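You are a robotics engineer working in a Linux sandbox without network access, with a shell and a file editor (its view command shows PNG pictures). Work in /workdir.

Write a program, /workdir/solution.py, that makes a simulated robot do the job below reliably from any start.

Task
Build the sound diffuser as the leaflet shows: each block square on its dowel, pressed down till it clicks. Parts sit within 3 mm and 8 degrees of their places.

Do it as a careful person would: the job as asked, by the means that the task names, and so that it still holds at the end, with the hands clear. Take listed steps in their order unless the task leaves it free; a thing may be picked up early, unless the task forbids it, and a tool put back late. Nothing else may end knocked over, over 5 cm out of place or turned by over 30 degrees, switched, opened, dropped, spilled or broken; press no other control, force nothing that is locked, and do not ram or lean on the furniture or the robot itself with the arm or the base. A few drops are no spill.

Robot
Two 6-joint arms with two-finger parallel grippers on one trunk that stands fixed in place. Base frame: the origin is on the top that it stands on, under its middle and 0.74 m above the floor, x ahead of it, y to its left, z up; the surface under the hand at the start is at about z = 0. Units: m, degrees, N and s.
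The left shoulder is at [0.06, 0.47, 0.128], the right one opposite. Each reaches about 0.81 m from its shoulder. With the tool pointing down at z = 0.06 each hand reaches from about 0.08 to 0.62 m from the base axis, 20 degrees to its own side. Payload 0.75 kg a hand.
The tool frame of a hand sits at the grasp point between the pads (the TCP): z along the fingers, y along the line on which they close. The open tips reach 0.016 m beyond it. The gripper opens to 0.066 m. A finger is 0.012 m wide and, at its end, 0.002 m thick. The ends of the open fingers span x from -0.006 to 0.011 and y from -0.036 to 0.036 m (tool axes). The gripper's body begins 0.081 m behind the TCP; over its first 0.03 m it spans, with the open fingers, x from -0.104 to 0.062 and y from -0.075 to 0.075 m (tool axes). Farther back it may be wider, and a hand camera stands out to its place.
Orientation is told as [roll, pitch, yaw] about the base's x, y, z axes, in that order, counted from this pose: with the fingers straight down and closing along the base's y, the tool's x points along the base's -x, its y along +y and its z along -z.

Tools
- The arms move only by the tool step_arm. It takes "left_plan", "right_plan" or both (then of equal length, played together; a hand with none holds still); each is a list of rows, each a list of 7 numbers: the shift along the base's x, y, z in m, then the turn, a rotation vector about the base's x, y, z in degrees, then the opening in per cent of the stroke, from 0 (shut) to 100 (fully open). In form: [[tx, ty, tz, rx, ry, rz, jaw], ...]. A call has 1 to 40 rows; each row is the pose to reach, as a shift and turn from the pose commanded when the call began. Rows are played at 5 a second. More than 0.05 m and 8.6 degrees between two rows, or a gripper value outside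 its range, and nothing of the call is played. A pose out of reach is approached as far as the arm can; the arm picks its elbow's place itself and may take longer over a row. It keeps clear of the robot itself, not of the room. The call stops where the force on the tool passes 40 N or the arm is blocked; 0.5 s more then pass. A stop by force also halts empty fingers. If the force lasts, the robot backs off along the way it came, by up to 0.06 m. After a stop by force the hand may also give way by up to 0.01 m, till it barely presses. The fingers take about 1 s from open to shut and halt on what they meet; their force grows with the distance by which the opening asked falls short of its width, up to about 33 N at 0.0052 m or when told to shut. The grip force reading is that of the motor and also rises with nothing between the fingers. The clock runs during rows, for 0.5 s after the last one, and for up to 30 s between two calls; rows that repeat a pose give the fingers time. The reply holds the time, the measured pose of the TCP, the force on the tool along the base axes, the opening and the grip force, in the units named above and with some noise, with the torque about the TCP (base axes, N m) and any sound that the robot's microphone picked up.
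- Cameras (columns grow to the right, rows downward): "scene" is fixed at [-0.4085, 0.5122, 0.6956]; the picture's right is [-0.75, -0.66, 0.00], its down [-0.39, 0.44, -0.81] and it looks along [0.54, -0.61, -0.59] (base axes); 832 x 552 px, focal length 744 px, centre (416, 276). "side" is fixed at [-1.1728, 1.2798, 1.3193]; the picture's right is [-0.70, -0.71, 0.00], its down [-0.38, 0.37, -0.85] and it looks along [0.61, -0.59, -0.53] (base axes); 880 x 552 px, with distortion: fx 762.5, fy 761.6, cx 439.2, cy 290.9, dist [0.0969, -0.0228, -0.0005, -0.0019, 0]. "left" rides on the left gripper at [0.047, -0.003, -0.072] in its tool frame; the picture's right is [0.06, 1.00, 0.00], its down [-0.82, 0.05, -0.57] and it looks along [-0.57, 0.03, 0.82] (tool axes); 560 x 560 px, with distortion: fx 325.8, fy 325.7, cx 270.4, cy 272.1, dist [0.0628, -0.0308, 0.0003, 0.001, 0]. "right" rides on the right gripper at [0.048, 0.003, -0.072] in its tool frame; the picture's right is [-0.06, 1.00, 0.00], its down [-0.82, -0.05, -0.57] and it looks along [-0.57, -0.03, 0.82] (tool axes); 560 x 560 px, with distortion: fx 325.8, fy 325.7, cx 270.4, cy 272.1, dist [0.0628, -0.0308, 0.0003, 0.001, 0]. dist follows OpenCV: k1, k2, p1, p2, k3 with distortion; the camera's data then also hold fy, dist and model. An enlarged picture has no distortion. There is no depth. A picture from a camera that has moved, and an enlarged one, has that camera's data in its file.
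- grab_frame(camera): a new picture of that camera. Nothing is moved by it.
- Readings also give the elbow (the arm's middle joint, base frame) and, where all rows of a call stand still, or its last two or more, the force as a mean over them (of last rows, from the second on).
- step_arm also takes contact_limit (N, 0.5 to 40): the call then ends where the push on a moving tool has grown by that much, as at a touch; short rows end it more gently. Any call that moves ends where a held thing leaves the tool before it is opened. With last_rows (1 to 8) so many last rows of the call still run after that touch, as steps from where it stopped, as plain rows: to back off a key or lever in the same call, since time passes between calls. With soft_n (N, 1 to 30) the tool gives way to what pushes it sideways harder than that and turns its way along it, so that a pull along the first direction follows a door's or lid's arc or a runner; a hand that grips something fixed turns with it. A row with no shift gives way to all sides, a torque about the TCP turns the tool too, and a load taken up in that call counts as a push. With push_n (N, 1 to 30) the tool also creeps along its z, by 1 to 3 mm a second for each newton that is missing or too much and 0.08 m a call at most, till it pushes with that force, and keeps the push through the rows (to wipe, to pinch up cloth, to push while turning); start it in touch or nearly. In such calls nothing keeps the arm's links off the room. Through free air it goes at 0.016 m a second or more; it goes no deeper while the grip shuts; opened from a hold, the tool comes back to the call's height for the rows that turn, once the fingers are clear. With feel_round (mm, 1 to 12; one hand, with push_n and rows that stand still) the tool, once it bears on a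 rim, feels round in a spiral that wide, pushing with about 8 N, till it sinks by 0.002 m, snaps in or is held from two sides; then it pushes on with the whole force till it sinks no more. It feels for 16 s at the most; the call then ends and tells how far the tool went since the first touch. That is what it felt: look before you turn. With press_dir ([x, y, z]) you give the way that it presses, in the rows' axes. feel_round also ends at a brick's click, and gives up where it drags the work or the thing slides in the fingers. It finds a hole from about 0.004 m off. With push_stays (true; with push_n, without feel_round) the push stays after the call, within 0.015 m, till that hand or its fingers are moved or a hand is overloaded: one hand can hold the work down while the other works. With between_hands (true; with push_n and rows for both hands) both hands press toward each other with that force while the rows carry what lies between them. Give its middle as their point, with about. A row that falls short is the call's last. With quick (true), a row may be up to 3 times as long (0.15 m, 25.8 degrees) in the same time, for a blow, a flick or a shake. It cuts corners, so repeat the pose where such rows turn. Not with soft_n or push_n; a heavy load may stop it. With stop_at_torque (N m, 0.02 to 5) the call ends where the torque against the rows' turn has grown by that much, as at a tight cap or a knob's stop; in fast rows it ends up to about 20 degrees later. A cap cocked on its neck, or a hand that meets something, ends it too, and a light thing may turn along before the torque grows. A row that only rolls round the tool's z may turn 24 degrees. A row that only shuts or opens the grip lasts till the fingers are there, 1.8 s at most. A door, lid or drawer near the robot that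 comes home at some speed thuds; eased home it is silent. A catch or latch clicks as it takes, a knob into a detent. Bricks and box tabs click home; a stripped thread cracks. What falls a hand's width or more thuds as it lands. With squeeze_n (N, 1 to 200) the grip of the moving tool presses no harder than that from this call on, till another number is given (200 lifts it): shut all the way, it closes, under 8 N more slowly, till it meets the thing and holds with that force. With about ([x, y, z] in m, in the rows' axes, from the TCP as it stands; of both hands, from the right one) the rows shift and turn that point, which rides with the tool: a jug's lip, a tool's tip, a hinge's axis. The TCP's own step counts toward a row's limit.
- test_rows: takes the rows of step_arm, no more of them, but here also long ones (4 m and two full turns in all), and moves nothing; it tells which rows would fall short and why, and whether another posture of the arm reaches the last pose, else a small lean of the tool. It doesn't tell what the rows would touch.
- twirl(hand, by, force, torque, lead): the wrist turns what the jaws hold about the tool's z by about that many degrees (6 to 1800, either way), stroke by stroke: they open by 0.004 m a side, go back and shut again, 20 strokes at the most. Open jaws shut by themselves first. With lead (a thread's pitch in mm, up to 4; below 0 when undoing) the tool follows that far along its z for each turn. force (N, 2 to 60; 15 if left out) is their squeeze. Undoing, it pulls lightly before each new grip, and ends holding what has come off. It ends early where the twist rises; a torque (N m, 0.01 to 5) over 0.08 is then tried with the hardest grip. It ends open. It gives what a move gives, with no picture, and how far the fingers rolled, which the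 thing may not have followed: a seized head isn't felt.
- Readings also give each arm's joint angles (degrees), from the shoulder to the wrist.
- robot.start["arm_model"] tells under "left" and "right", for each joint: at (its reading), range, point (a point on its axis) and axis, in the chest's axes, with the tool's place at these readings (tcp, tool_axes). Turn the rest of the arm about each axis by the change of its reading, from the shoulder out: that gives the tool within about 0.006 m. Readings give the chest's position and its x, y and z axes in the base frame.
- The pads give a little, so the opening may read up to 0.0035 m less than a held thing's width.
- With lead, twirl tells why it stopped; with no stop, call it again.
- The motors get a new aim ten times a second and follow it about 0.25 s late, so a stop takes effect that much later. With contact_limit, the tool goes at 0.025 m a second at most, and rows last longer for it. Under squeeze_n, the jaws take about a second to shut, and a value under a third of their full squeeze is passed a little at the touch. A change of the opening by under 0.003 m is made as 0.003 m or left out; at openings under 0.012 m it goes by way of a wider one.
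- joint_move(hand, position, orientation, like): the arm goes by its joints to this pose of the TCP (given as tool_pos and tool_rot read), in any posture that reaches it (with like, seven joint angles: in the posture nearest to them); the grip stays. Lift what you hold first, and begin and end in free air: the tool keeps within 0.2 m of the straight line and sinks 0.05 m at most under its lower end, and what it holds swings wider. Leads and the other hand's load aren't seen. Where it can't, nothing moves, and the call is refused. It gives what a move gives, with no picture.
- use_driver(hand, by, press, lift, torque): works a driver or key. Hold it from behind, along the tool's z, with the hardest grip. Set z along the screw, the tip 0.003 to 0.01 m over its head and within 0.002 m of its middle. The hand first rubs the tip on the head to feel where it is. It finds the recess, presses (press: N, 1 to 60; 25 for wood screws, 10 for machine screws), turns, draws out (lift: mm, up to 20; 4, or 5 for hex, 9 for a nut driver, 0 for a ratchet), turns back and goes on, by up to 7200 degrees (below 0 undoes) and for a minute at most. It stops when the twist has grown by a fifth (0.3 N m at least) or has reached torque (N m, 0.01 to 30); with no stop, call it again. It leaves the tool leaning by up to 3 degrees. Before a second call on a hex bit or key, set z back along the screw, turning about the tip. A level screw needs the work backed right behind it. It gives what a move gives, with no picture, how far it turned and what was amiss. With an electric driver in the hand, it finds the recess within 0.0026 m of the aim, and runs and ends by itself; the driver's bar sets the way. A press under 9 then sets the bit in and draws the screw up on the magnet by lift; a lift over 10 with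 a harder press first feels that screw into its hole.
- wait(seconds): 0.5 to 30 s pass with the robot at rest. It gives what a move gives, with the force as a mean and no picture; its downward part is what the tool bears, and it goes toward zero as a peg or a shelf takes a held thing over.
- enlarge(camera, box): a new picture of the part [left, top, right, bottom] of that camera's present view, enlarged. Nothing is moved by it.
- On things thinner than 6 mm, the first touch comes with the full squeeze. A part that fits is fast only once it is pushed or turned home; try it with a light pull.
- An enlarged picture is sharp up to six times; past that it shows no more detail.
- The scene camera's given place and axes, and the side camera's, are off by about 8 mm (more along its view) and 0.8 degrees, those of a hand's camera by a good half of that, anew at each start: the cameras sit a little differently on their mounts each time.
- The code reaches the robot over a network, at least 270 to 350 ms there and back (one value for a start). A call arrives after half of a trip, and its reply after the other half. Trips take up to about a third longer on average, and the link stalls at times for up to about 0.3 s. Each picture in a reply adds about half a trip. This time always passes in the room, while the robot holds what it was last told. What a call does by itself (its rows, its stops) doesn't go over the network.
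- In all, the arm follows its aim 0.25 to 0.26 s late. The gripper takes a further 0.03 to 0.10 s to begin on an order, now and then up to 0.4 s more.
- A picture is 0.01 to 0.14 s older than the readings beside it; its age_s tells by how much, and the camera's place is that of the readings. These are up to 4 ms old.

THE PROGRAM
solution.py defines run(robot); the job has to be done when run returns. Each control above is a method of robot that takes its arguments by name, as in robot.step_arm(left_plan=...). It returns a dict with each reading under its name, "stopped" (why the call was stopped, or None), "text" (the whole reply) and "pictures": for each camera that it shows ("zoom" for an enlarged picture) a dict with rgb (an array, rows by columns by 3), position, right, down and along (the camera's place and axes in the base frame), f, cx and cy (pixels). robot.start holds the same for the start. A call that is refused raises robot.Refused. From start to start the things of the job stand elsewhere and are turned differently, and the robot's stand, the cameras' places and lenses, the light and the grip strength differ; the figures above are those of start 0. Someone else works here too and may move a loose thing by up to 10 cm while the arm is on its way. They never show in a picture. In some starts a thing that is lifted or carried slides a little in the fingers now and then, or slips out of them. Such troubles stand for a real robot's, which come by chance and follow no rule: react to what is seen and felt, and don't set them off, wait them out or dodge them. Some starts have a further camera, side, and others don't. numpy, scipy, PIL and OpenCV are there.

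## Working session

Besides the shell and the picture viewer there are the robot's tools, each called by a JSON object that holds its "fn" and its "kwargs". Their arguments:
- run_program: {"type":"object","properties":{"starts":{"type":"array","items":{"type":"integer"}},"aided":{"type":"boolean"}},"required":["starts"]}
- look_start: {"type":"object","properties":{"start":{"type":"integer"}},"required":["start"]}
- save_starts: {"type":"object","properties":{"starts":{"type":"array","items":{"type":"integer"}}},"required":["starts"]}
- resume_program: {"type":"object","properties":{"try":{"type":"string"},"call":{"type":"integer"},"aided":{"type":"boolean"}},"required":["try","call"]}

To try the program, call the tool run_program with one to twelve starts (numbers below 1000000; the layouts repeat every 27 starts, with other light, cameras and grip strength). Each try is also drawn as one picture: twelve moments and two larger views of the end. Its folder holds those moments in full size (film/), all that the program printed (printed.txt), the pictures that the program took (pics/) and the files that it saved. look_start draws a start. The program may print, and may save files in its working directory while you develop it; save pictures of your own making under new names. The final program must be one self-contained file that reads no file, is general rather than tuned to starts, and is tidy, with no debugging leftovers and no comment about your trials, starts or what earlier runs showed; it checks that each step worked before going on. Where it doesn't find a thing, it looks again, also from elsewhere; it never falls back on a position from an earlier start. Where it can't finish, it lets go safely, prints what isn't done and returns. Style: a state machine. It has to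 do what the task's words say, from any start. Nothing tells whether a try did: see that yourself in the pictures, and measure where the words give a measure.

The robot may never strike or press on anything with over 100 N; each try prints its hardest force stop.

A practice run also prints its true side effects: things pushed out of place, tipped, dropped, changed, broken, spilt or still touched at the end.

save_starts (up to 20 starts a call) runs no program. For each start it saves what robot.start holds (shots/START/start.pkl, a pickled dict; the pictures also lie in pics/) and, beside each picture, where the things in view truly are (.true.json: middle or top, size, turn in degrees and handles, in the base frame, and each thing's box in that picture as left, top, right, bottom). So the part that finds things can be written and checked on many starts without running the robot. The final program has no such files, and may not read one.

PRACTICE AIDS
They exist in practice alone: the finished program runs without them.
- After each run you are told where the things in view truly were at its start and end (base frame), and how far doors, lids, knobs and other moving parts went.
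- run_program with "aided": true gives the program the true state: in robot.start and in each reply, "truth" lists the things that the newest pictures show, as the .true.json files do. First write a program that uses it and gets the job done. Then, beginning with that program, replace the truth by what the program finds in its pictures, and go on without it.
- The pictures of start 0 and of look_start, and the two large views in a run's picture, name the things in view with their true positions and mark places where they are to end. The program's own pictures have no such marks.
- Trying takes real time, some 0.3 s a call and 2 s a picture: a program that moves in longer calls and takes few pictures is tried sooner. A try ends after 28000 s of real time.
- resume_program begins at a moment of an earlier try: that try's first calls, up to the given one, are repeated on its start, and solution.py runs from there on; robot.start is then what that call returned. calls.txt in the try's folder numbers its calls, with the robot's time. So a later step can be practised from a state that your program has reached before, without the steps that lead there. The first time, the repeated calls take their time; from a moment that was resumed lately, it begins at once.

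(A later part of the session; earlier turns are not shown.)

```bash
cd /workdir/dev; cat src/a_base.py src/b_vision.py
```

```text
"""Builds the sound diffuser: twenty blocks, each pressed on to its dowel in the leaflet's order.

Each arm first calibrates its joints and its camera on the board, then the table is surveyed. A block
that lies on its side is stood up on a free spot, hole down, taken again from above, lined up with its
dowel by eye and pressed till it clicks. Lengths are in metres, angles in radians, poses are 4 x 4.
"""
import functools
import itertools
from collections import namedtuple

import cv2
import numpy as np
from scipy.optimize import least_squares
from scipy.spatial.transform import Rotation

# ---------------------------------------------------------------------------------------- the kit

DEG = np.pi / 180
WIDTH = 0.038
HOLE = 0.009
LENGTH = {"cream": 0.03, "yellow": 0.05, "red": 0.07, "teal": 0.09, "brown": 0.11}  # in the order of the steps
LEAFLET = (("red", "cream", "teal", "yellow", "brown"),  # "from above", with the hangers at the top
           ("teal", "brown", "red", "cream", "yellow"),
           ("cream", "yellow", "teal", "brown", "red"),
           ("brown", "red", "cream", "yellow", "teal"))
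SLOTS = list(itertools.product(range(4), range(5)))
PITCH = 0.04
FIRST_ROW = 0.052                           # the board's frame: middle of its face, y toward the hangers
SLAB = np.array([0.11, 0.098, 0.011])       # half sizes
FACE_Z = 0.027
DOWEL_HEIGHT = 0.013
DOWEL_TIP = 0.00275                         # radius
HANGER = np.array([0.009, 0.021, 0.001])    # half sizes
HANGER_AT = (0.07, 0.099)

# --------------------------------------------------------------------------------------- geometry

X, Y, Z = np.eye(3)
CORNERS = np.array(list(itertools.product((-1, 1), repeat=3)), float)
LATTICE = np.array([point for point in itertools.product(np.linspace(-1, 1, 5), repeat=3) if max(map(abs, point)) == 1])


def rx(a):
    c, s = np.cos(a), np.sin(a)
    return np.array([[1, 0, 0], [0, c, -s], [0, s, c]])


def ry(a):
    c, s = np.cos(a), np.sin(a)
    return np.array([[c, 0, s], [0, 1, 0], [-s, 0, c]])


def rz(a):
    c, s = np.cos(a), np.sin(a)
    return np.array([[c, -s, 0], [s, c, 0], [0, 0, 1]])


def frame(rotation=np.eye(3), place=(0, 0, 0)):
    pose = np.eye(4)
    pose[:3, :3] = rotation
    pose[:3, 3] = place
    return pose


def shift(x=0.0, y=0.0, z=0.0):
    return frame(place=(x, y, z))


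def inverse(pose):
    return frame(pose[:3, :3].T, -pose[:3, :3].T @ pose[:3, 3])


def apply(pose, points):
    return np.asarray(points) @ pose[:3, :3].T + pose[:3, 3]


def difference(pose, origin):
    """The turn and the shift, in base axes, that lead from origin to pose."""
    turn = cv2.Rodrigues(pose[:3, :3] @ origin[:3, :3].T)[0].ravel()
    return np.concatenate([turn, pose[:3, 3] - origin[:3, 3]])


def displaced(pose, step):
    """The pose after a turn about its own origin and a shift; undoes difference()."""
    step = np.asarray(step, float)
    return frame(cv2.Rodrigues(step[:3])[0] @ pose[:3, :3], pose[:3, 3] + step[3:])


def distance(a, b):
    return float(np.linalg.norm(a[:3, 3] - b[:3, 3]))


def angle(a, b):
    return float(np.linalg.norm(difference(a, b)[:3]))


def heading(vector):
    return float(np.arctan2(vector[1], vector[0]))


def slot_pose(slot):
    """The foot of a dowel in the board's frame."""
    return shift(PITCH * (slot[1] - 2), FIRST_ROW - PITCH * slot[0])


# ------------------------------------------------------------------------------------- kinematics

SHOULDER = {"left": np.array([0.06, 0.47, 0.128]), "right": np.array([0.06, -0.47, 0.128])}
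MIRROR = {"left": np.array([-1, 1, 1, -1, 1, -1]), "right": np.ones(6)}
UPPER_ARM, ELBOW_BEND, FOREARM, HAND = 0.30585, 11.227 * DEG, 0.3, 0.1997
DOWN = np.diag([-1.0, 1.0, -1.0])
WRIST_TO_TOOL = np.array([[0.0, 0, 1], [0, 1, 0], [-1, 0, 0]])
JOINT_LOW = np.array([-170, -98, 22, -168, 18, -168]) * DEG     # clear of the stops and the singular postures
JOINT_HIGH = np.array([170, 64, 165, 168, 120, 168]) * DEG
STROKE = 0.066
TIP = 0.016                                                     # of the fingers, beyond the tool's origin


def tool_axes(yaw, lean=0.0, roll=0.0):
    """Fingers down, leaning toward the heading yaw, with the camera on the side that they lean away from."""
    return rz(yaw) @ ry(-lean) @ rx(roll) @ DOWN


def linkage(side, q):
    """The elbow, the wrist and the tool's pose at these joint angles."""
    base = rz(q[0])
    elbow = SHOULDER[side] + base @ ry(q[1] + ELBOW_BEND)[:, 2] * UPPER_ARM
    forearm = base @ ry(q[1] + q[2] - np.pi / 2)
    wrist = elbow + forearm[:, 0] * FOREARM
    hand = forearm @ rx(q[3]) @ ry(q[4]) @ rx(q[5])
    return elbow, wrist, frame(hand @ WRIST_TO_TOOL, wrist + hand[:, 0] * HAND)


def forward(side, q):
    return linkage(side, q)[2]


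def solve(side, pose):
    """Joint angles for a tool pose, elbow up; a wrist out of reach gives the stretched arm."""
    hand = pose[:3, :3] @ WRIST_TO_TOOL.T
    wrist = pose[:3, 3] - hand[:, 0] * HAND - SHOULDER[side]
    span = min(max(float(wrist @ wrist), 0.01) ** 0.5, UPPER_ARM + FOREARM - 1e-6)
    at_shoulder = np.arccos((UPPER_ARM ** 2 + span ** 2 - FOREARM ** 2) / (2 * UPPER_ARM * span))
    at_elbow = np.arccos((UPPER_ARM ** 2 + FOREARM ** 2 - span ** 2) / (2 * UPPER_ARM * FOREARM))
    q0 = heading(wrist)
    q1 = np.arctan2(np.hypot(wrist[0], wrist[1]), wrist[2]) - at_shoulder - ELBOW_BEND
    q2 = ELBOW_BEND + np.pi - at_elbow
    rest = (rz(q0) @ ry(q1 + q2 - np.pi / 2)).T @ hand
    return np.array([q0, q1, q2, np.arctan2(rest[1, 0], -rest[2, 0]), np.arccos(min(max(rest[0, 0], -1), 1)),
                     np.arctan2(rest[0, 1], rest[0, 2])])


def reach(side, pose, margin=0.0):
    """Joint angles for a pose that the arm takes with ease, or None."""
    q = solve(side, pose)
    return q if (q > JOINT_LOW + margin).all() and (q < JOINT_HIGH - margin).all() else None


def jacobian(side, q, point=(0, 0, 0)):
    """Turn and shift of a point of the tool for each joint."""
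    at = shift(*point)
    pose = forward(side, q) @ at
    return np.array([difference(forward(side, q + 1e-4 * e) @ at, pose) for e in np.eye(6)]).T / 1e-4


def weight_torque(q):
    """What the arm's own weight asks of each joint, in N m."""
    forearm = ry(q[1] + q[2] - np.pi / 2)
    pitch = forearm @ rx(q[3]) @ ry(q[4])
    hand = pitch @ rx(q[5]) @ [0.09, 0, 0.015]
    wrist = 8.83 * np.array([-hand[1], hand[0], 0])
    elbow = wrist[1] + 4.15 * forearm[0, 0]
    shoulder = elbow + 22.4 * UPPER_ARM * np.sin(q[1] + ELBOW_BEND)
    return np.array([0, shoulder, elbow, wrist @ forearm[:, 0], wrist @ pitch[:, 1], wrist @ pitch[:, 0]])


# ----------------------------------------------------------------------------------------- vision

FINGER = np.array([(x, y, z) for z, xs, ys in ((0.016, (-0.006, 0.011), (0, 0.003)),     # on +y, from its pad outward
                                               (-0.01, (-0.014, 0.018), (0.001, 0.012)),
                                               (-0.045, (-0.026, 0.032), (0.003, 0.025)),
                                               (-0.06, (-0.027, 0.032), (0.004, 0.025))) for x in xs for y in ys])


class Box:
    """A rigid box: the pose of its middle, its half sizes and the name of its colour."""

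    def __init__(self, colour, pose, half):
        self.colour, self.pose, self.half = colour, pose, np.asarray(half, float)

    def corners(self):
        return apply(self.pose, CORNERS * self.half)

    def moved(self, motion):
        return Box(self.colour, motion @ self.pose, self.half)


class Block(Box):
    """A block; its z runs along its length, and hole is the evidence that the hole is in the -z end."""

    def __init__(self, colour, pose):
        super().__init__(colour, pose, (WIDTH / 2, WIDTH / 2, LENGTH[colour] / 2))
        self.hole = 0.0
        self.failures = 0

    def add_evidence(self, hole):
        """Turns the frame over where the hole turns out to be in the other end."""
        self.hole += hole
        if self.hole < 0:
            self.pose, self.hole = self.pose @ frame(rx(np.pi)), -self.hole


def colour_classes(rgb, table):
    """Masks by colour. table is the table's (log red / green, log blue / green, green) in the same light."""
    log = np.log(rgb + 4)
    a = log[..., 0] - log[..., 1] - table[0]
    b = log[..., 2] - log[..., 1] - table[1]
    bright = rgb[..., 1] / table[2]
    warm = (a > 0.13) & (a < 0.68)
    reddish = b > 0.31 - 1.12 * a
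    wood = warm & ~reddish & (b > -0.6) & (bright > 0.3)
    return {"table": (abs(a) < 0.11) & (b > -0.3) & (b < 0.1) & (bright < 1.9),
            "teal": a < -0.2,
            "red": a > 0.68,
            "yellow": warm & (b < -0.5),
            "brown": warm & (a > 0.25) & (b > -0.5) & (reddish | (bright < 0.5)),
            "cream": wood,
            "wood": wood,
            "paper": (a > 0.03) & (a < 0.26) & (b > -0.06) & (b < 0.32) & (bright > 1.3)}


class View:
    """One picture of a hand's camera, with what the arm read when it was taken."""

    def __init__(self, picture, side, reading, gap, table):
        self.rgb = picture["rgb"].astype(np.float32)
        self.focal = np.array([picture["f"], picture.get("fy", picture["f"])])
        self.centre = np.array([picture["cx"], picture["cy"]]) - 0.5
        self.dist = np.array(picture.get("dist", np.zeros(5)), float)
        self.size = np.array(self.rgb.shape[1::-1])
        self.side, self.reading, self.gap = side, reading, gap
        self.pose = self.tool = self.fingers = self.levels = None
        smooth = cv2.GaussianBlur(self.rgb, (0, 0), 0.9)
        log = np.log(smooth[::3, ::3] + 4).reshape(-1, 3)
        tone = np.column_stack([log[:, 0] - log[:, 1], log[:, 2] - log[:, 1], smooth[::3, ::3, 1].ravel()])
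        green = (abs(tone[:, 0] - table[0]) < 0.1) & (abs(tone[:, 1] - table[1]) < 0.15) & (tone[:, 2] > 40)
        self.table = np.median(tone[green], axis=0) if green.sum() > 600 else table
        self.masks = colour_classes(smooth, self.table)

    def place(self, tool, mount):
        """Sets where the camera was, and masks the fingers."""
        self.tool, self.pose, self.levels = tool, tool @ mount, None
        mask = np.zeros(self.rgb.shape[:2], np.uint8)
        for sign in (-1, 1):
            outline = self.project(apply(tool, (FINGER + Y * self.gap / 2) * [1, sign, 1]))
            cv2.fillConvexPoly(mask, cv2.convexHull(outline.clip(-5000, 5000).astype(np.int32)), 1)
        self.fingers = cv2.dilate(mask, np.ones((13, 13), np.uint8)) > 0

    def project(self, points):
        local = (points - self.pose[:3, 3]) @ self.pose[:3, :3]
        depth = np.maximum(local[..., 2], 1e-4)
        x, y = local[..., 0] / depth, local[..., 1] / depth
        r = np.minimum(x * x + y * y, 2.5)
        k1, k2, p1, p2 = self.dist[:4]
        radial = 1 + r * (k1 + k2 * r)
        xy = np.clip(x * y, -2, 2)
        return np.stack([x * radial + 2 * p1 * xy + p2 * (r + 2 * np.minimum(x * x, 2.5)),
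                         y * radial + 2 * p2 * xy + p1 * (r + 2 * np.minimum(y * y, 2.5))], -1) * self.focal + self.centre

    def pixels(self, points, behind_fingers=False):
        """Rows and columns of these points, and which of them the picture shows."""
        uv = self.project(points)
        shown = ((uv > 4) & (uv < self.size - 5)).all(-1)
        index = np.where(shown[..., None], uv + 0.5, 0).astype(int)
        index = index[..., 1], index[..., 0]
        return index, shown if behind_fingers else shown & ~self.fingers[index]

    def cells(self):
        """pixels() for each of the LEVELS above the grid."""
        if self.levels is None:
            self.levels = [(tuple(np.int16(part) for part in index), shown)
                           for index, shown in (self.pixels(GRID.points(z)) for z in LEVELS)]
        return self.levels

    def sample(self, uv):
        return cv2.remap(self.rgb, uv.astype(np.float32), None, cv2.INTER_LINEAR, borderMode=cv2.BORDER_REPLICATE)

    def covered(self, boxes, margin):
        """The pixels of these boxes, grown by a margin."""
        mask = np.zeros(self.rgb.shape[:2], np.uint8)
        for box in boxes:
            points = apply(box.pose, LATTICE * (box.half + margin))
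            local = apply(inverse(self.pose), points)
            points = points[np.hypot(local[:, 0], local[:, 1]) < 3 * local[:, 2]]
            if len(points):
                cv2.fillConvexPoly(mask, cv2.convexHull(self.project(points).astype(np.int32)), 1)
        return mask > 0

    def hidden(self, points, boxes):
        """Which points have one of these boxes between them and the camera."""
        hidden = np.zeros(len(points), bool)
        rays = points - self.pose[:3, 3]
        short = 1 - 0.003 / np.linalg.norm(rays, axis=1)
        for box in boxes:
            eye = (self.pose[:3, 3] - box.pose[:3, 3]) @ box.pose[:3, :3]
            local = rays @ box.pose[:3, :3] + 1e-12
            half = box.half + 0.0006
            low, high = (-half - eye) / local, (half - eye) / local
            enter, leave = np.minimum(low, high).max(1), np.maximum(low, high).min(1)
            hidden |= (enter < leave) & (enter < short) & (leave > 0)
        return hidden


def box_edges(view, box):
    """Samples on the edges that face the camera: rows of point, direction, inner point, is it the outline."""
    eye = apply(inverse(box.pose), view.pose[:3, 3])
    rows = [np.zeros((0, 10))]
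    for k, si, sj in itertools.product(range(3), (-1, 1), (-1, 1)):
        i, j = (k + 1) % 3, (k + 2) % 3
        faces = int(si * eye[i] > box.half[i]) + int(sj * eye[j] > box.half[j])
        if faces:
            ends = np.zeros((2, 3))
            ends[:, i], ends[:, j], ends[:, k] = si * box.half[i], sj * box.half[j], (-box.half[k], box.half[k])
            span = np.linalg.norm(np.diff(view.project(apply(box.pose, ends)), axis=0))
            count = int(np.clip(span / 10, 1, 40))
            points = ends[0] + (np.arange(count)[:, None] + 0.75) / (count + 0.5) * (ends[1] - ends[0])
            rows.append(np.column_stack([apply(box.pose, points), np.tile(box.pose[:3, k], (count, 1)),
                                         apply(box.pose, points * 0.99), np.full(count, faces == 1)]))
    return np.vstack(rows)


def disc_edges(centres):
    """The same rows for the flat tips of dowels."""
    turn = np.arange(8) * np.pi / 4
    out = np.tile(np.column_stack([np.cos(turn), np.sin(turn), 0 * turn]), (len(centres), 1))
    centres = np.repeat(centres, 8, axis=0)
    return np.column_stack([centres + out * DOWEL_TIP, np.cross(Z, out), centres, np.ones(len(out))])


def find_edges(view, rows, colour, radius):
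    """Searches across each sample for steps in colour: the normals, up to three places on each, their weights."""
    uv = view.project(rows[:, :3])
    along = view.project(rows[:, :3] + 1e-3 * rows[:, 3:6]) - uv
    along /= np.linalg.norm(along, axis=1, keepdims=True) + 1e-12
    normal = along[:, ::-1] * [-1, 1]
    normal *= np.sign(((uv - view.project(rows[:, 6:9])) * normal).sum(1, keepdims=True))
    across = np.arange(-radius - 2.5, radius + 2.6, 0.5)
    strip = np.arange(-1, 2) if colour == "dowel" else np.arange(-3, 4)
    grid = uv[:, None, None] + across[:, None, None] * normal[:, None, None] + strip[:, None] * along[:, None, None]
    profile = view.sample(grid.reshape(len(uv), -1, 2)).reshape(len(uv), len(across), len(strip), 3).mean(2)
    step = profile[:, 7:-3] - profile[:, 3:-7]
    strength = np.linalg.norm(step, axis=2)
    inside, outside = colour_classes(profile[:, :-10], view.table), colour_classes(profile[:, 10:], view.table)
    if colour == "dowel":
        likely = inside["wood"] & outside["wood"] & (step.sum(2) < 0)
    else:
        own = inside[colour] | (profile[:, :-10].max(2) < 32) & ~inside["table"]
        alike = outside[colour] | (profile[:, 10:].max(2) < 32) & ~outside["table"]
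        likely = own * np.where(rows[:, 9:] > 0, np.where(outside[colour], 0.35, 1), alike)
    weight = np.clip((strength / (profile[:, 5:-5].mean(2) + 25) - 0.05) / 0.2, 0, 1) * likely
    before, peak, after = strength[:, :-2], strength[:, 1:-1], strength[:, 2:]
    weight = weight[:, 1:-1] * ((peak >= before) & (peak > after))
    offset = across[6:-6] + np.clip(0.25 * (before - after) / np.minimum(before - 2 * peak + after, -1e-6), -0.5, 0.5)
    best = np.argsort(-weight, axis=1)[:, :3]
    places = np.take_along_axis(offset, best, 1) + (uv * normal).sum(1, keepdims=True)
    return normal, places, np.take_along_axis(weight, best, 1)


class Fit:
    """A rigid thing's pose, fitted to the edges in one view.

    parts are its boxes and dowels the tips of its bare dowels, both in its own frame; spread is how far
    (turn, shift) the guess may be off, along the tool's axes if the thing is held; radii are the search
    widths in pixels, and others may hide it.
    support is the share of the expected edges that were found, count their number.
    """

    def __init__(self, view, guess, parts, spread, radii, others=(), dowels=(), held=False):
        self.pose, self.support, self.count = guess, 0.0, 0.0
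        axes = np.kron(np.eye(2), view.tool[:3, :3] if held else np.eye(3))
        prior = axes @ np.diag(spread ** -2) @ axes.T
        for radius in radii:
            boxes = [part.moved(self.pose) for part in parts]
            groups = [(box.colour, box_edges(view, box), box) for box in boxes if box.colour != "brass"]
            if len(dowels) and radius <= 3:
                groups.append(("dowel", disc_edges(apply(self.pose, dowels)), None))
            found = []
            for colour, rows, owner in groups:
                rows = rows[view.pixels(rows[:, :3], held)[1]]
                rows = rows[~view.hidden(rows[:, :3], [box for box in [*boxes, *others] if box is not owner])]
                if len(rows):
                    found.append((apply(inverse(self.pose), rows[:, :3]), *find_edges(view, rows, colour, radius)))
            if not found:
                return
            local, normal, places, weights = map(np.concatenate, zip(*found))
            for sigma in np.geomspace(radius / 1.5, max(0.7, radius / 6), 6):
                points = apply(self.pose, local)
                seen = (view.project(points + 1e-5 * np.eye(4, 3, -1)[:, None]) * normal).sum(2)
                slope = (seen[1:] - seen[0]).T / 1e-5
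                errors = places - seen[0][:, None]
                share = weights * np.exp(-0.5 * (errors / sigma) ** 2)
                total = share.sum(1)
                error = (share * errors).sum(1) / (total + 1e-12)
                trust = total / (total + 0.15) * weights.max(1) / sigma ** 2
                design = np.hstack([np.cross(points - self.pose[:3, 3], slope), slope])
                pull = design.T @ (trust * error) - prior @ difference(self.pose, guess)
                self.pose = displaced(self.pose, np.linalg.solve(design.T @ (design * trust[:, None]) + prior, pull))
            hit = ((abs(errors) < 1.0) & (weights > 0.1)).any(1)
            self.support, self.count = float(hit.mean()), int(hit.sum())


def fit_block(view, block, spread, radii, others=(), held=False):
    return Fit(view, block.pose, [Box(block.colour, np.eye(4), block.half)], spread, radii, others, held=held)


def spread(tilt, yaw, level, height):
    """Six standard deviations from degrees and millimetres."""
    return np.array([tilt * DEG, tilt * DEG, yaw * DEG, level / 1000, level / 1000, height / 1000])


class Board:
    """The dowel board and the blocks that are on it, by slot and in its own frame."""

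    def __init__(self, pose):
        self.pose = pose
        self.seated = {}

    def parts(self):
        hangers = [Box("brass", shift(sign * HANGER_AT[0], HANGER_AT[1], HANGER[2]), HANGER) for sign in (-1, 1)]
        return [Box("wood", shift(z=-SLAB[2]), SLAB), *hangers, *self.seated.values()]

    def boxes(self):
        return [part.moved(self.pose) for part in self.parts()]

    def dowels(self):
        return np.array([slot_pose(slot)[:3, 3] + Z * DOWEL_HEIGHT for slot in SLOTS if slot not in self.seated])

    def fit(self, view, doubt, radii, others=(), guess=None):
        return Fit(view, self.pose if guess is None else guess, self.parts(), doubt, radii, others, self.dowels())

    def search(self, view, near=None):
        """Finds the board anywhere in a view, or within 0.06 m and 12 degrees of near; returns the best fit."""
        index, shown = view.pixels(GRID.points(FACE_Z))
        wood, table = (view.masks[name][index] & shown for name in ("wood", "table"))
        yaws = np.arange(0, 180, 4) * DEG if near is None else heading(near[:3, 0]) + np.arange(-12, 13, 3) * DEG
        allowed = True if near is None else np.linalg.norm(GRID.points(FACE_Z) - near[:3, 3], axis=2) < 0.06
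        _, place, yaw = GRID.rectangles(wood - 2.0 * table, 1.0 * table - wood, SLAB[:2], yaws, 0.016, allowed)[0]
        guesses = [frame(rz(yaw + k * np.pi / 2), (*place, FACE_Z)) for k in range(4 if near is None else 1)]
        fits = [self.fit(view, spread(4, 5, 15, 15), (24, 12, 6, 3, 3), guess=guess) for guess in guesses]
        return max(fits, key=lambda fit: fit.count)


class Grid:
    """Square cells over the table; rows run along x, columns along y."""

    def __init__(self, cell, low=(-0.12, -0.76), high=(0.8, 0.8)):
        self.cell, self.low = cell, np.array(low)
        self.shape = tuple(int(n) for n in np.ceil((np.array(high) - low) / cell))

    def points(self, z=0.0):
        x, y = np.indices(self.shape) * self.cell + self.low[:, None, None]
        return np.stack([x, y, np.full(self.shape, z)], -1)

    def index(self, points):
        index = np.clip((points[..., :2] - self.low) / self.cell + 0.5, 0, np.array(self.shape) - 1).astype(int)
        return index[..., 0], index[..., 1]

    def fill(self, image, points, value):
        """Paints the convex hull of these points."""
        cells = (points[:, 1::-1] - self.low[::-1]) / self.cell
        cv2.fillConvexPoly(image, cv2.convexHull((cells * 16).astype(np.int32)), value, shift=4)

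    def rectangles(self, inner, outer, half, yaws, rim, allowed=True, count=1):
        """The best (score, place, yaw) of rectangles with inner inside and outer on a rim round them."""
        radius = int((np.hypot(*half) + rim) / self.cell) + 1
        cells = (np.indices((2 * radius + 1,) * 2).transpose(1, 2, 0) - radius) * self.cell
        scores = np.zeros((len(yaws), *self.shape), np.float32)
        for score, yaw in zip(scores, yaws):
            beyond = (abs(cells @ rz(yaw)[:2, :2]) - half).max(2)
            for image, kernel, share in ((inner, beyond < 0, 1.0), (outer, (beyond > 0) & (beyond < rim), 0.5)):
                score += cv2.filter2D(np.float32(image), -1, np.float32(kernel * share / kernel.sum()),
                                      borderType=cv2.BORDER_CONSTANT)
        best, results = np.float32(np.where(allowed, scores.max(0), -9)), []
        for _ in range(count):
            row, column = np.unravel_index(np.argmax(best), self.shape)
            results.append((float(best[row, column]), self.low + np.array([row, column]) * self.cell,
                            yaws[np.argmax(scores[:, row, column])]))
            cv2.circle(best, (int(column), int(row)), int(0.028 / self.cell), -9, -1)
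        return results

    def widened(self, image, radius):
        size = 2 * int(round(radius / self.cell)) + 1
        return cv2.dilate(np.float32(image), cv2.getStructuringElement(cv2.MORPH_ELLIPSE, (size, size)))


GRID = Grid(0.004)
LEVELS = (0.004, 0.014, 0.026, 0.034, 0.046, 0.066, 0.086, 0.106)
```

```bash
cd /workdir/dev; cat src/c_arm.py src/d_world.py
```

```text
# ---------------------------------------------------------------------------------------- the arms

SOFTNESS = np.array([0.147, 0.147, 0.127, 0.45, 0.45, 0.45]) * DEG      # a joint's give for each N m
FRICTION = np.array([0.33, 0.2, 0.42, 0.16, 0.16, 0.3]) * DEG           # how far a joint trails its aim
SHOULDER_FRICTION = 0.066 * DEG                                         # more for each N m
ROW_SHIFT, ROW_TURN = 0.04, 7 * DEG
OPEN, SHUT = 100, 0


class Trouble(Exception):
    """A step did not work; the job looks again and goes on from what it sees."""


class NoWay(Trouble):
    """An arm can't get somewhere; it hasn't moved."""


def camera_pose(picture):
    axes = np.array([picture["right"], picture["down"], picture["along"]]).T
    return frame(Rotation.from_matrix(axes).as_matrix(), picture["position"])


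def straight(side, start, end, step=ROW_SHIFT):
    """Joint angles along the straight line between two poses, a row apart."""
    change = difference(end, start)
    count = int(np.ceil(max(angle(end, start) / ROW_TURN, distance(end, start) / step, 1)))
    return [solve(side, displaced(start, change * (k + 1) / count)) for k in range(count)]


def swing(side, start, end):
    """Joint angles along the straight line between two postures, a row apart."""
    poses = [forward(side, start + (end - start) * share) for share in np.linspace(0, 1, 9)]
    rows = max(max(angle(a, b) / ROW_TURN, distance(a, b) / ROW_SHIFT) for a, b in zip(poses, poses[1:]))
    count = int(np.ceil(max(8 * rows, 1)))
    return [start + (end - start) * (k + 1) / count for k in range(count)]


class Arm:
    """One arm. Its poses are true ones: the calibration, the sag and the joints' friction are allowed for here."""

    def __init__(self, robot, side):
        self.robot, self.side = robot, side
        self.offsets = np.zeros(6)
        self.jaw = OPEN
        self.command = None
        self.take(robot.start)
        self.given_mount = self.mount = inverse(self.pose) @ camera_pose(robot.start["pictures"][side])

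    @property
    def q(self):
        return self.reading + self.offsets

    @property
    def pose(self):
        return forward(self.side, self.q)

    def take(self, reply):
        axes = Rotation.from_euler("xyz", reply[f"{self.side}_tool_rot"], degrees=True).as_matrix() @ DOWN
        self.reading = solve(self.side, frame(axes, reply[f"{self.side}_tool_pos"]))
        self.gap = reply[f"{self.side}_finger_gap"]
        self.grip_force = reply[f"{self.side}_grasp_force"]
        self.reply = reply

    def aim(self, q):
        """The pose to command so that the arm hangs at these joint angles."""
        return forward(self.side, q - self.offsets - SOFTNESS * weight_torque(q))

    def jump(self, q):
        """Goes by the robot's own joint move, which also makes the commanded pose known again."""
        aim = self.aim(q)
        like = solve(self.side, aim) * MIRROR[self.side] / DEG
        orientation = Rotation.from_matrix(aim[:3, :3] @ DOWN).as_euler("xyz", degrees=True)
        self.take(self.robot.joint_move(hand=self.side, position=aim[:3, 3].tolist(), orientation=orientation.tolist(),
                                        like=np.insert(like, 2, 0).tolist()))
        self.command = aim
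        if self.reply["stopped"]:
            self.command = self.aim(self.q)
            raise Trouble(self.reply["stopped"])

    def play(self, postures, **options):
        """Plays joint angles as rows; tells whether they ran to their end."""
        aims, last = [], self.command
        for q in postures:
            aim = self.aim(q)
            count = int(max(angle(aim, last) / (8.4 * DEG), distance(aim, last) / 0.049)) + 1
            aims += [displaced(last, difference(aim, last) * (k + 1) / count) for k in range(count)]
            last = aim
        for first in range(0, len(aims), 40):
            steps = [difference(aim, self.command) for aim in aims[first:first + 40]]
            rows = [[*step[3:].tolist(), *(step[:3] / DEG).tolist(), self.jaw] for step in steps]
            self.take(self.robot.step_arm(**{f"{self.side}_plan": rows}, **options))
            self.command = displaced(self.command, steps[-1])
            if self.reply["stopped"]:
                self.command = self.aim(self.q)
                return False
        return True

    def leads(self, path):
        """The path, with each joint aimed ahead by its friction."""
        last, sense, ahead = self.q, np.zeros(6), []
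        for q in path:
            moves = abs(q - last) > 0.04 * DEG
            sense, last = np.where(moves, np.sign(q - last), sense), np.where(moves, q, last)
            ahead.append(q + sense * (FRICTION + np.eye(6)[1] * SHOULDER_FRICTION * abs(weight_torque(q)[1])))
        return ahead

    def follow(self, path, trim=0.0):
        ahead = self.leads(path)
        if not self.play([*ahead[:-1], ahead[-1] + trim, ahead[-1] + trim, path[-1]]):
            raise Trouble(self.reply["stopped"])

    def line(self, pose, step=0.02):
        self.follow(straight(self.side, self.pose, pose, step))

    def settle(self, pose, tolerance, point=np.eye(4), tries=6):
        """Corrects till a point that rides with the tool is within the tolerance; returns what is left."""
        goal, trim = solve(self.side, pose), np.zeros(6)
        for attempt in range(tries + 1):
            miss = difference(self.pose @ point, pose @ point)
            error = float(np.linalg.norm(miss * [0.04, 0.04, 0.03, 1, 1, 0.4]))
            if error < tolerance or attempt == tries:
                return error
            self.follow([goal], trim)
            trim = np.clip(trim + 0.5 * (goal - self.q), -0.5 * DEG, 0.5 * DEG)

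    def push(self, pose, point, force):
        """Presses a point that rides with the tool straight down at this pose; tells whether a click was heard."""
        goal = solve(self.side, pose)
        load = SOFTNESS * (jacobian(self.side, goal, point[:3, 3])[3:].T @ (-force * Z))
        self.play([goal + load * share for share in (0.15, 0.3, 0.45, 0.6, 0.75, 0.9, 1, 1)])
        return any(sound in line for line in self.reply["text"].splitlines() if line.startswith("heard")
                   for sound in ("snap", "click"))

    def grip(self, jaw):
        self.jaw = jaw
        self.take(self.robot.step_arm(**{f"{self.side}_plan": [[0, 0, 0, 0, 0, 0, jaw]] * 2}))

    def holds(self):
        return abs(self.gap - WIDTH) < 0.006 and self.grip_force > 5

    def view(self, table):
        picture = self.robot.grab_frame(camera=self.side)["pictures"][self.side]
        reading = solve(self.side, camera_pose(picture) @ inverse(self.given_mount))
        view = View(picture, self.side, reading, self.gap, table)
        self.locate(view)
        return view

    def locate(self, view):
        view.place(forward(self.side, view.reading + self.offsets), self.mount)

    def looking(self, target, reach_of_eye, axes):
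        """The tool pose with these axes that has the target this far from the camera and clear of the fingers."""
        return frame(axes, target - axes @ (self.mount[:3, 3] + ry(-22 * DEG)[:, 2] * reach_of_eye))


def calibrate(arms, board, sightings):
    """Fits the joints' offsets, the cameras' mounts and the board's place to (view, the board's pose in it) pairs."""
    sides = sorted({view.side for view, _ in sightings})
    doubt = np.concatenate([[1, 1, 1], *[[*np.full(6, 2 * DEG), *spread(0.5, 0.5, 4, 4)] for _ in sides]])

    def unpack(x):
        x = x * doubt
        settings = {side: (own[:6], displaced(arms[side].given_mount, own[6:]))
                    for side, own in zip(sides, x[3:].reshape(-1, 12))}
        return frame(rz(heading(board.pose[:3, 0]) + x[2]), (*(board.pose[:2, 3] + x[:2]), FACE_Z)), settings

    def residuals(x):
        pose, settings = unpack(x)
        errors = [difference(forward(view.side, view.reading + settings[view.side][0]) @ settings[view.side][1] @ seen, pose)
                  for view, seen in sightings]
        return np.concatenate([(errors / spread(0.15, 0.1, 0.4, 0.5)).ravel(), x])

    result = least_squares(residuals, np.zeros(len(doubt)), loss="soft_l1", f_scale=2.0)
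    board.pose, settings = unpack(result.x)
    for side in sides:
        arms[side].offsets, arms[side].mount = settings[side]
    for view, _ in sightings:
        arms[view.side].locate(view)
    return np.linalg.norm(result.fun[:6 * len(sightings)].reshape(-1, 6), axis=1)


# --------------------------------------------------------------------------------------- the table

TABLE_TONE = np.array([-0.09, -0.30, 85.0])     # a first guess; each picture refines it
LEAFLET_SLOPE = 2.2                             # the leaflets lean back, away from the robot
LINK_RADIUS = 0.045
UNSEEN, FREE, OTHER = 0, 1, 2
LABELS = {colour: 3 + k for k, colour in enumerate(LENGTH)}


def body_points(xs, ys, zs, margin, spacing=0.02):
    """Rows of point and margin on the surface of a box in the tool's frame."""
    axes = [np.linspace(low, high, int(np.ceil((high - low) / spacing)) + 1) for low, high in (xs, ys, zs)]
    return [(*point, margin) for point in itertools.product(*axes)
            if any(value in (axis[0], axis[-1]) for value, axis in zip(point, axes))]


BODY = np.array(body_points((-0.031, 0.031), (-0.076, 0.076), (-0.107, -0.079), 0.005, 0.03)     # rail
                + body_points((0.043, 0.065), (-0.01, 0.01), (-0.096, -0.075), 0.005, 0.025)     # camera
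                + body_points((-0.108, -0.055), (-0.026, 0.026), (-0.15, -0.105), 0.005, 0.03)   # housing opposite
                + body_points((-0.035, 0.035), (-0.035, 0.035), (-0.17, -0.12), 0.008, 0.05))    # motor
FINGER_POINTS = np.vstack([np.linspace(a, b, count, endpoint=False).reshape(-1, 3) for a, b, count in
                           zip(FINGER.reshape(-1, 4, 3), FINGER.reshape(-1, 4, 3)[1:], (4, 4, 2))])


@functools.lru_cache(maxsize=64)
def hand_points(gap):
    """The gripper as rows of point and margin."""
    fingers = np.vstack([(FINGER_POINTS + Y * gap / 2) * [1, sign, 1] for sign in (-1, 1)])
    return np.vstack([np.column_stack([fingers, np.full(len(fingers), 0.001)]), BODY])


def box_distances(points, boxes):
    """For each point the distance to the nearest box, below zero inside."""
    poses, halves = np.array([box.pose for box in boxes]), np.array([box.half for box in boxes])
    beyond = abs((points - poses[:, None, :3, 3]) @ poses[:, :3, :3]) - halves[:, None]
    return (np.sqrt((np.maximum(beyond, 0) ** 2).sum(2)) + np.minimum(beyond.max(2), 0)).min(0)


def resting(colour, place, yaw, lying):
    """A block on the table: upright, or on its side with its z toward the heading yaw."""
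    axes = rz(yaw) @ (ry(np.pi / 2) if lying else np.eye(3))
    return Block(colour, frame(axes, (*place[:2], (WIDTH if lying else LENGTH[colour]) / 2)))


def showing(view, block, others):
    """How many of a block's surface samples the view should show, and the shares in its colour and the table's."""
    points = apply(block.pose, LATTICE[(abs(LATTICE) == 1).sum(1) == 1] * block.half)
    index, shown = view.pixels(points)
    shown &= ~view.hidden(points, [block, *others])
    count = max(int(shown.sum()), 1)
    return count, view.masks[block.colour][index][shown].sum() / count, view.masks["table"][index][shown].sum() / count


def nearer_end(camera, block):
    """Which end of a block faces a camera, and the angle that a hole there would take up, the narrow way."""
    eye = apply(inverse(block.pose), camera[:3, 3])
    end = np.sign(eye[2])
    ray = eye - Z * end * block.half[2]
    return end, HOLE * end * ray[2] / (ray @ ray)


def hole_evidence(view, block, others):
    """Above zero where the view speaks for the hole being in the -z end, below zero for the +z end."""
    end, size = nearer_end(view.pose, block)
    size *= view.focal[0]
    turn = np.arange(12) * np.pi / 6
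    ring = np.column_stack([np.cos(turn), np.sin(turn), 0 * turn])
    points = apply(block.pose, np.vstack([ring * 0.001, ring * 0.0025, ring * 0.01]) + Z * end * block.half[2])
    if size < 4 or not view.pixels(points)[1].all() or view.hidden(points, others).any():
        return 0.0
    light = view.sample(view.project(points)[None]).sum(2)[0] + 6
    ratio = np.percentile(light[:24], 35) / np.median(light[24:])
    return float(-end * np.clip((0.8 - ratio) / 0.15, -1, 1) * min(size / 10, 3))


class World:
    """What is known of the table: the board, the loose blocks, and the heights of everything else."""

    def __init__(self):
        self.board = None
        self.blocks = []
        self.tone = TABLE_TONE
        x, y, _ = np.moveaxis(GRID.points(), -1, 0)
        self.chart(np.where((y < -0.555) | (x > 0.68), 1.0, np.clip((x - 0.46) * LEAFLET_SLOPE, 0.11, 0.3)))

    def chart(self, heights):
        """Takes a new map of heights, and puts the robot's own post and bases into it."""
        x, y, _ = np.moveaxis(GRID.points(), -1, 0)
        radius = np.hypot(np.maximum(x, 0), y)
        heights = np.where(radius < 0.06, (radius < 0.045) * (0.11 + 4 * np.clip(0.028 - x, 0, 1)), heights)
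        radius = np.hypot(np.maximum(x - SHOULDER["left"][0], 0), abs(y) - SHOULDER["left"][1])
        heights = np.where((radius < 0.135) & (heights < 1), 0, heights)
        self.link_heights = GRID.widened(heights, LINK_RADIUS)
        self.heights = np.maximum(heights, np.select([radius < 0.055, radius < 0.075, radius < 0.11], [0.3, 0.1, 0.022]))
        self.hand_heights = [GRID.widened(self.heights, radius) for radius in (0.004, 0.016)]

    def boxes(self, without=None):
        fixed = self.board.boxes() if self.board else []
        return fixed + [block for block in self.blocks if block is not without]

    def obstacles(self, without=None):
        if self.board is None:
            return []
        dowels = Box("wood", self.board.pose @ shift(y=FIRST_ROW - 1.5 * PITCH), (0.085, 0.065, DOWEL_HEIGHT))
        return [dowels, *self.boxes(without)]

    def clearance(self, side, q, points, boxes):
        """How far the arm in this posture, with these (point, margin) rows on its tool, stays from everything."""
        elbow, wrist, tool = linkage(side, q)
        crook = SHOULDER[side] + rz(q[0]) @ ry(q[1])[:, 2] * 0.3
        links = np.array([crook, elbow, (elbow + wrist) / 2, wrist])
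        clear = (links[:, 2] - LINK_RADIUS + 0.01 - self.link_heights[GRID.index(links)]).min()
        at, margin = apply(tool, points[:, :3]), points[:, 3]
        index = GRID.index(at)
        near, far = (at[:, 2] - margin - heights[index] for heights in self.hand_heights)
        clear = min(clear, near.min(), max(far.min(), 0.004))
        boxes = [box for box in boxes if distance(box.pose, tool) < 0.3]
        if boxes and clear > 0:
            low = np.vstack([at, wrist]), np.append(margin, LINK_RADIUS - 0.01)
            clear = min(clear, (box_distances(low[0], boxes) - low[1]).min())
        return float(clear)

    def labels(self, view, boxes):
        """What the view shows at each level above each cell; the given boxes count as OTHER."""
        image = np.full(view.rgb.shape[:2], OTHER, np.uint8)
        for colour, label in LABELS.items():
            image[view.masks[colour]] = label
        image[view.covered(boxes, 0.002)] = OTHER
        image[view.masks["table"]] = FREE
        return np.array([image[index] * shown for index, shown in view.cells()])

    def find_blocks(self, views, colours=tuple(LENGTH)):
        """Adds the blocks that these views show resting on the table and that aren't known yet."""
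        labels = np.array([self.labels(view, self.boxes()) for view in views])
        guesses = []
        for colour, lying in itertools.product(colours, (True, False)):
            height = WIDTH if lying else LENGTH[colour]
            foot, top = labels[:, 0], labels[:, np.argmin(abs(np.array(LEVELS) - height + 0.004))]
            seen = ((foot != UNSEEN) & (top != UNSEEN) & ((foot != OTHER) | (top != OTHER))).sum(0) + 0.5
            own = ((foot == LABELS[colour]) & (top == LABELS[colour])).sum(0) / seen
            free = ((foot == FREE) | (top == FREE)).sum(0) / seen
            half = np.array([LENGTH[colour] if lying else WIDTH, WIDTH]) / 2
            yaws = np.arange(0, 180 if lying else 90, 10) * DEG
            guesses += [(score, resting(colour, place, yaw, lying))
                        for score, place, yaw in GRID.rectangles(own - free, -own, half, yaws, 0.012, count=6) if score > 0.12]
        found = []
        for score, block in guesses:
            merit = self.confirm(block, views)
            if merit > 0.5:
                found.append((merit + score, block))
        for _, block in sorted(found, key=lambda pair: -pair[0]):
            core = apply(block.pose, LATTICE * (block.half - 0.007))
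            if self.missing(block.colour) > 0 and box_distances(core, self.boxes()).min() > 0:
                self.blocks.append(block)
        for block in self.blocks:
            block.add_evidence(sum(hole_evidence(view, block, self.boxes(block)) for view in views))

    def confirm(self, block, views):
        """Fits a guess to the views that show it best; returns how well it agrees with them."""
        others = self.boxes()
        ranked = []
        for view in views:
            count, own, _ = showing(view, block, others)
            if count >= 9:
                ranked.append((count * own / distance(view.pose, block.pose), view))
        merits = []
        for _, view in sorted(ranked, key=lambda pair: -pair[0])[:3][::-1]:
            fit = fit_block(view, block, spread(0.3, 8, 5, 1.5), (8, 4, 2), others)
            merits.append(fit.support * min(fit.count / 12, 1))
            if merits[-1] > 0.5:
                block.pose = fit.pose
        return float(np.mean(sorted(merits)[-2:])) if merits else 0.0

    def missing(self, colour):
        known = [*self.blocks, *self.board.seated.values()]
        return sum(row.count(colour) for row in LEAFLET) - sum(block.colour == colour for block in known)

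    def carve(self, views):
        """Maps everything but the board and the blocks: a column ends where the table is seen through it."""
        free, seen = np.zeros((2, len(LEVELS), *GRID.shape))
        for view in views:
            telling = view.masks["table"] | ~view.covered(self.boxes(), 0.004)
            for level, (index, shown) in enumerate(view.cells()):
                free[level] += view.masks["table"][index] & shown
                seen[level] += telling[index] & shown
        empty = free > np.minimum(0.4 * seen, 2 + 0.1 * seen)
        lowest = empty.argmax(0)
        heights = np.float32(np.where(empty.any(0), np.array(LEVELS)[lowest], np.where(seen[0] > 0, 0.3, 0.11)))
        heights[empty.any(0) & (np.take_along_axis(seen.cumsum(0) - seen, lowest[None], 0)[0] == 0)] = 0
        for box in self.boxes():
            GRID.fill(heights, apply(box.pose, CORNERS * (box.half + 0.008)), 0)
        heights = cv2.morphologyEx(cv2.medianBlur(heights, 3), cv2.MORPH_CLOSE, np.ones((5, 5)))
        x, y, _ = np.moveaxis(GRID.points(), -1, 0)
        table, depth = heights == 0, np.zeros(GRID.shape[1])
        for row in np.flatnonzero(x[:, 0] > 0.44):
            depth = (depth + GRID.cell) * ~table[row]
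            heights[row] = np.minimum(depth * LEAFLET_SLOPE, 0.3)
        heights[x < 0] = 0
        walls = (y < y[0, table.sum(0) > 15].min()) | (x > x[table.sum(1) > 15, 0].max())
        self.chart(np.where(walls, 1.0, heights))
```

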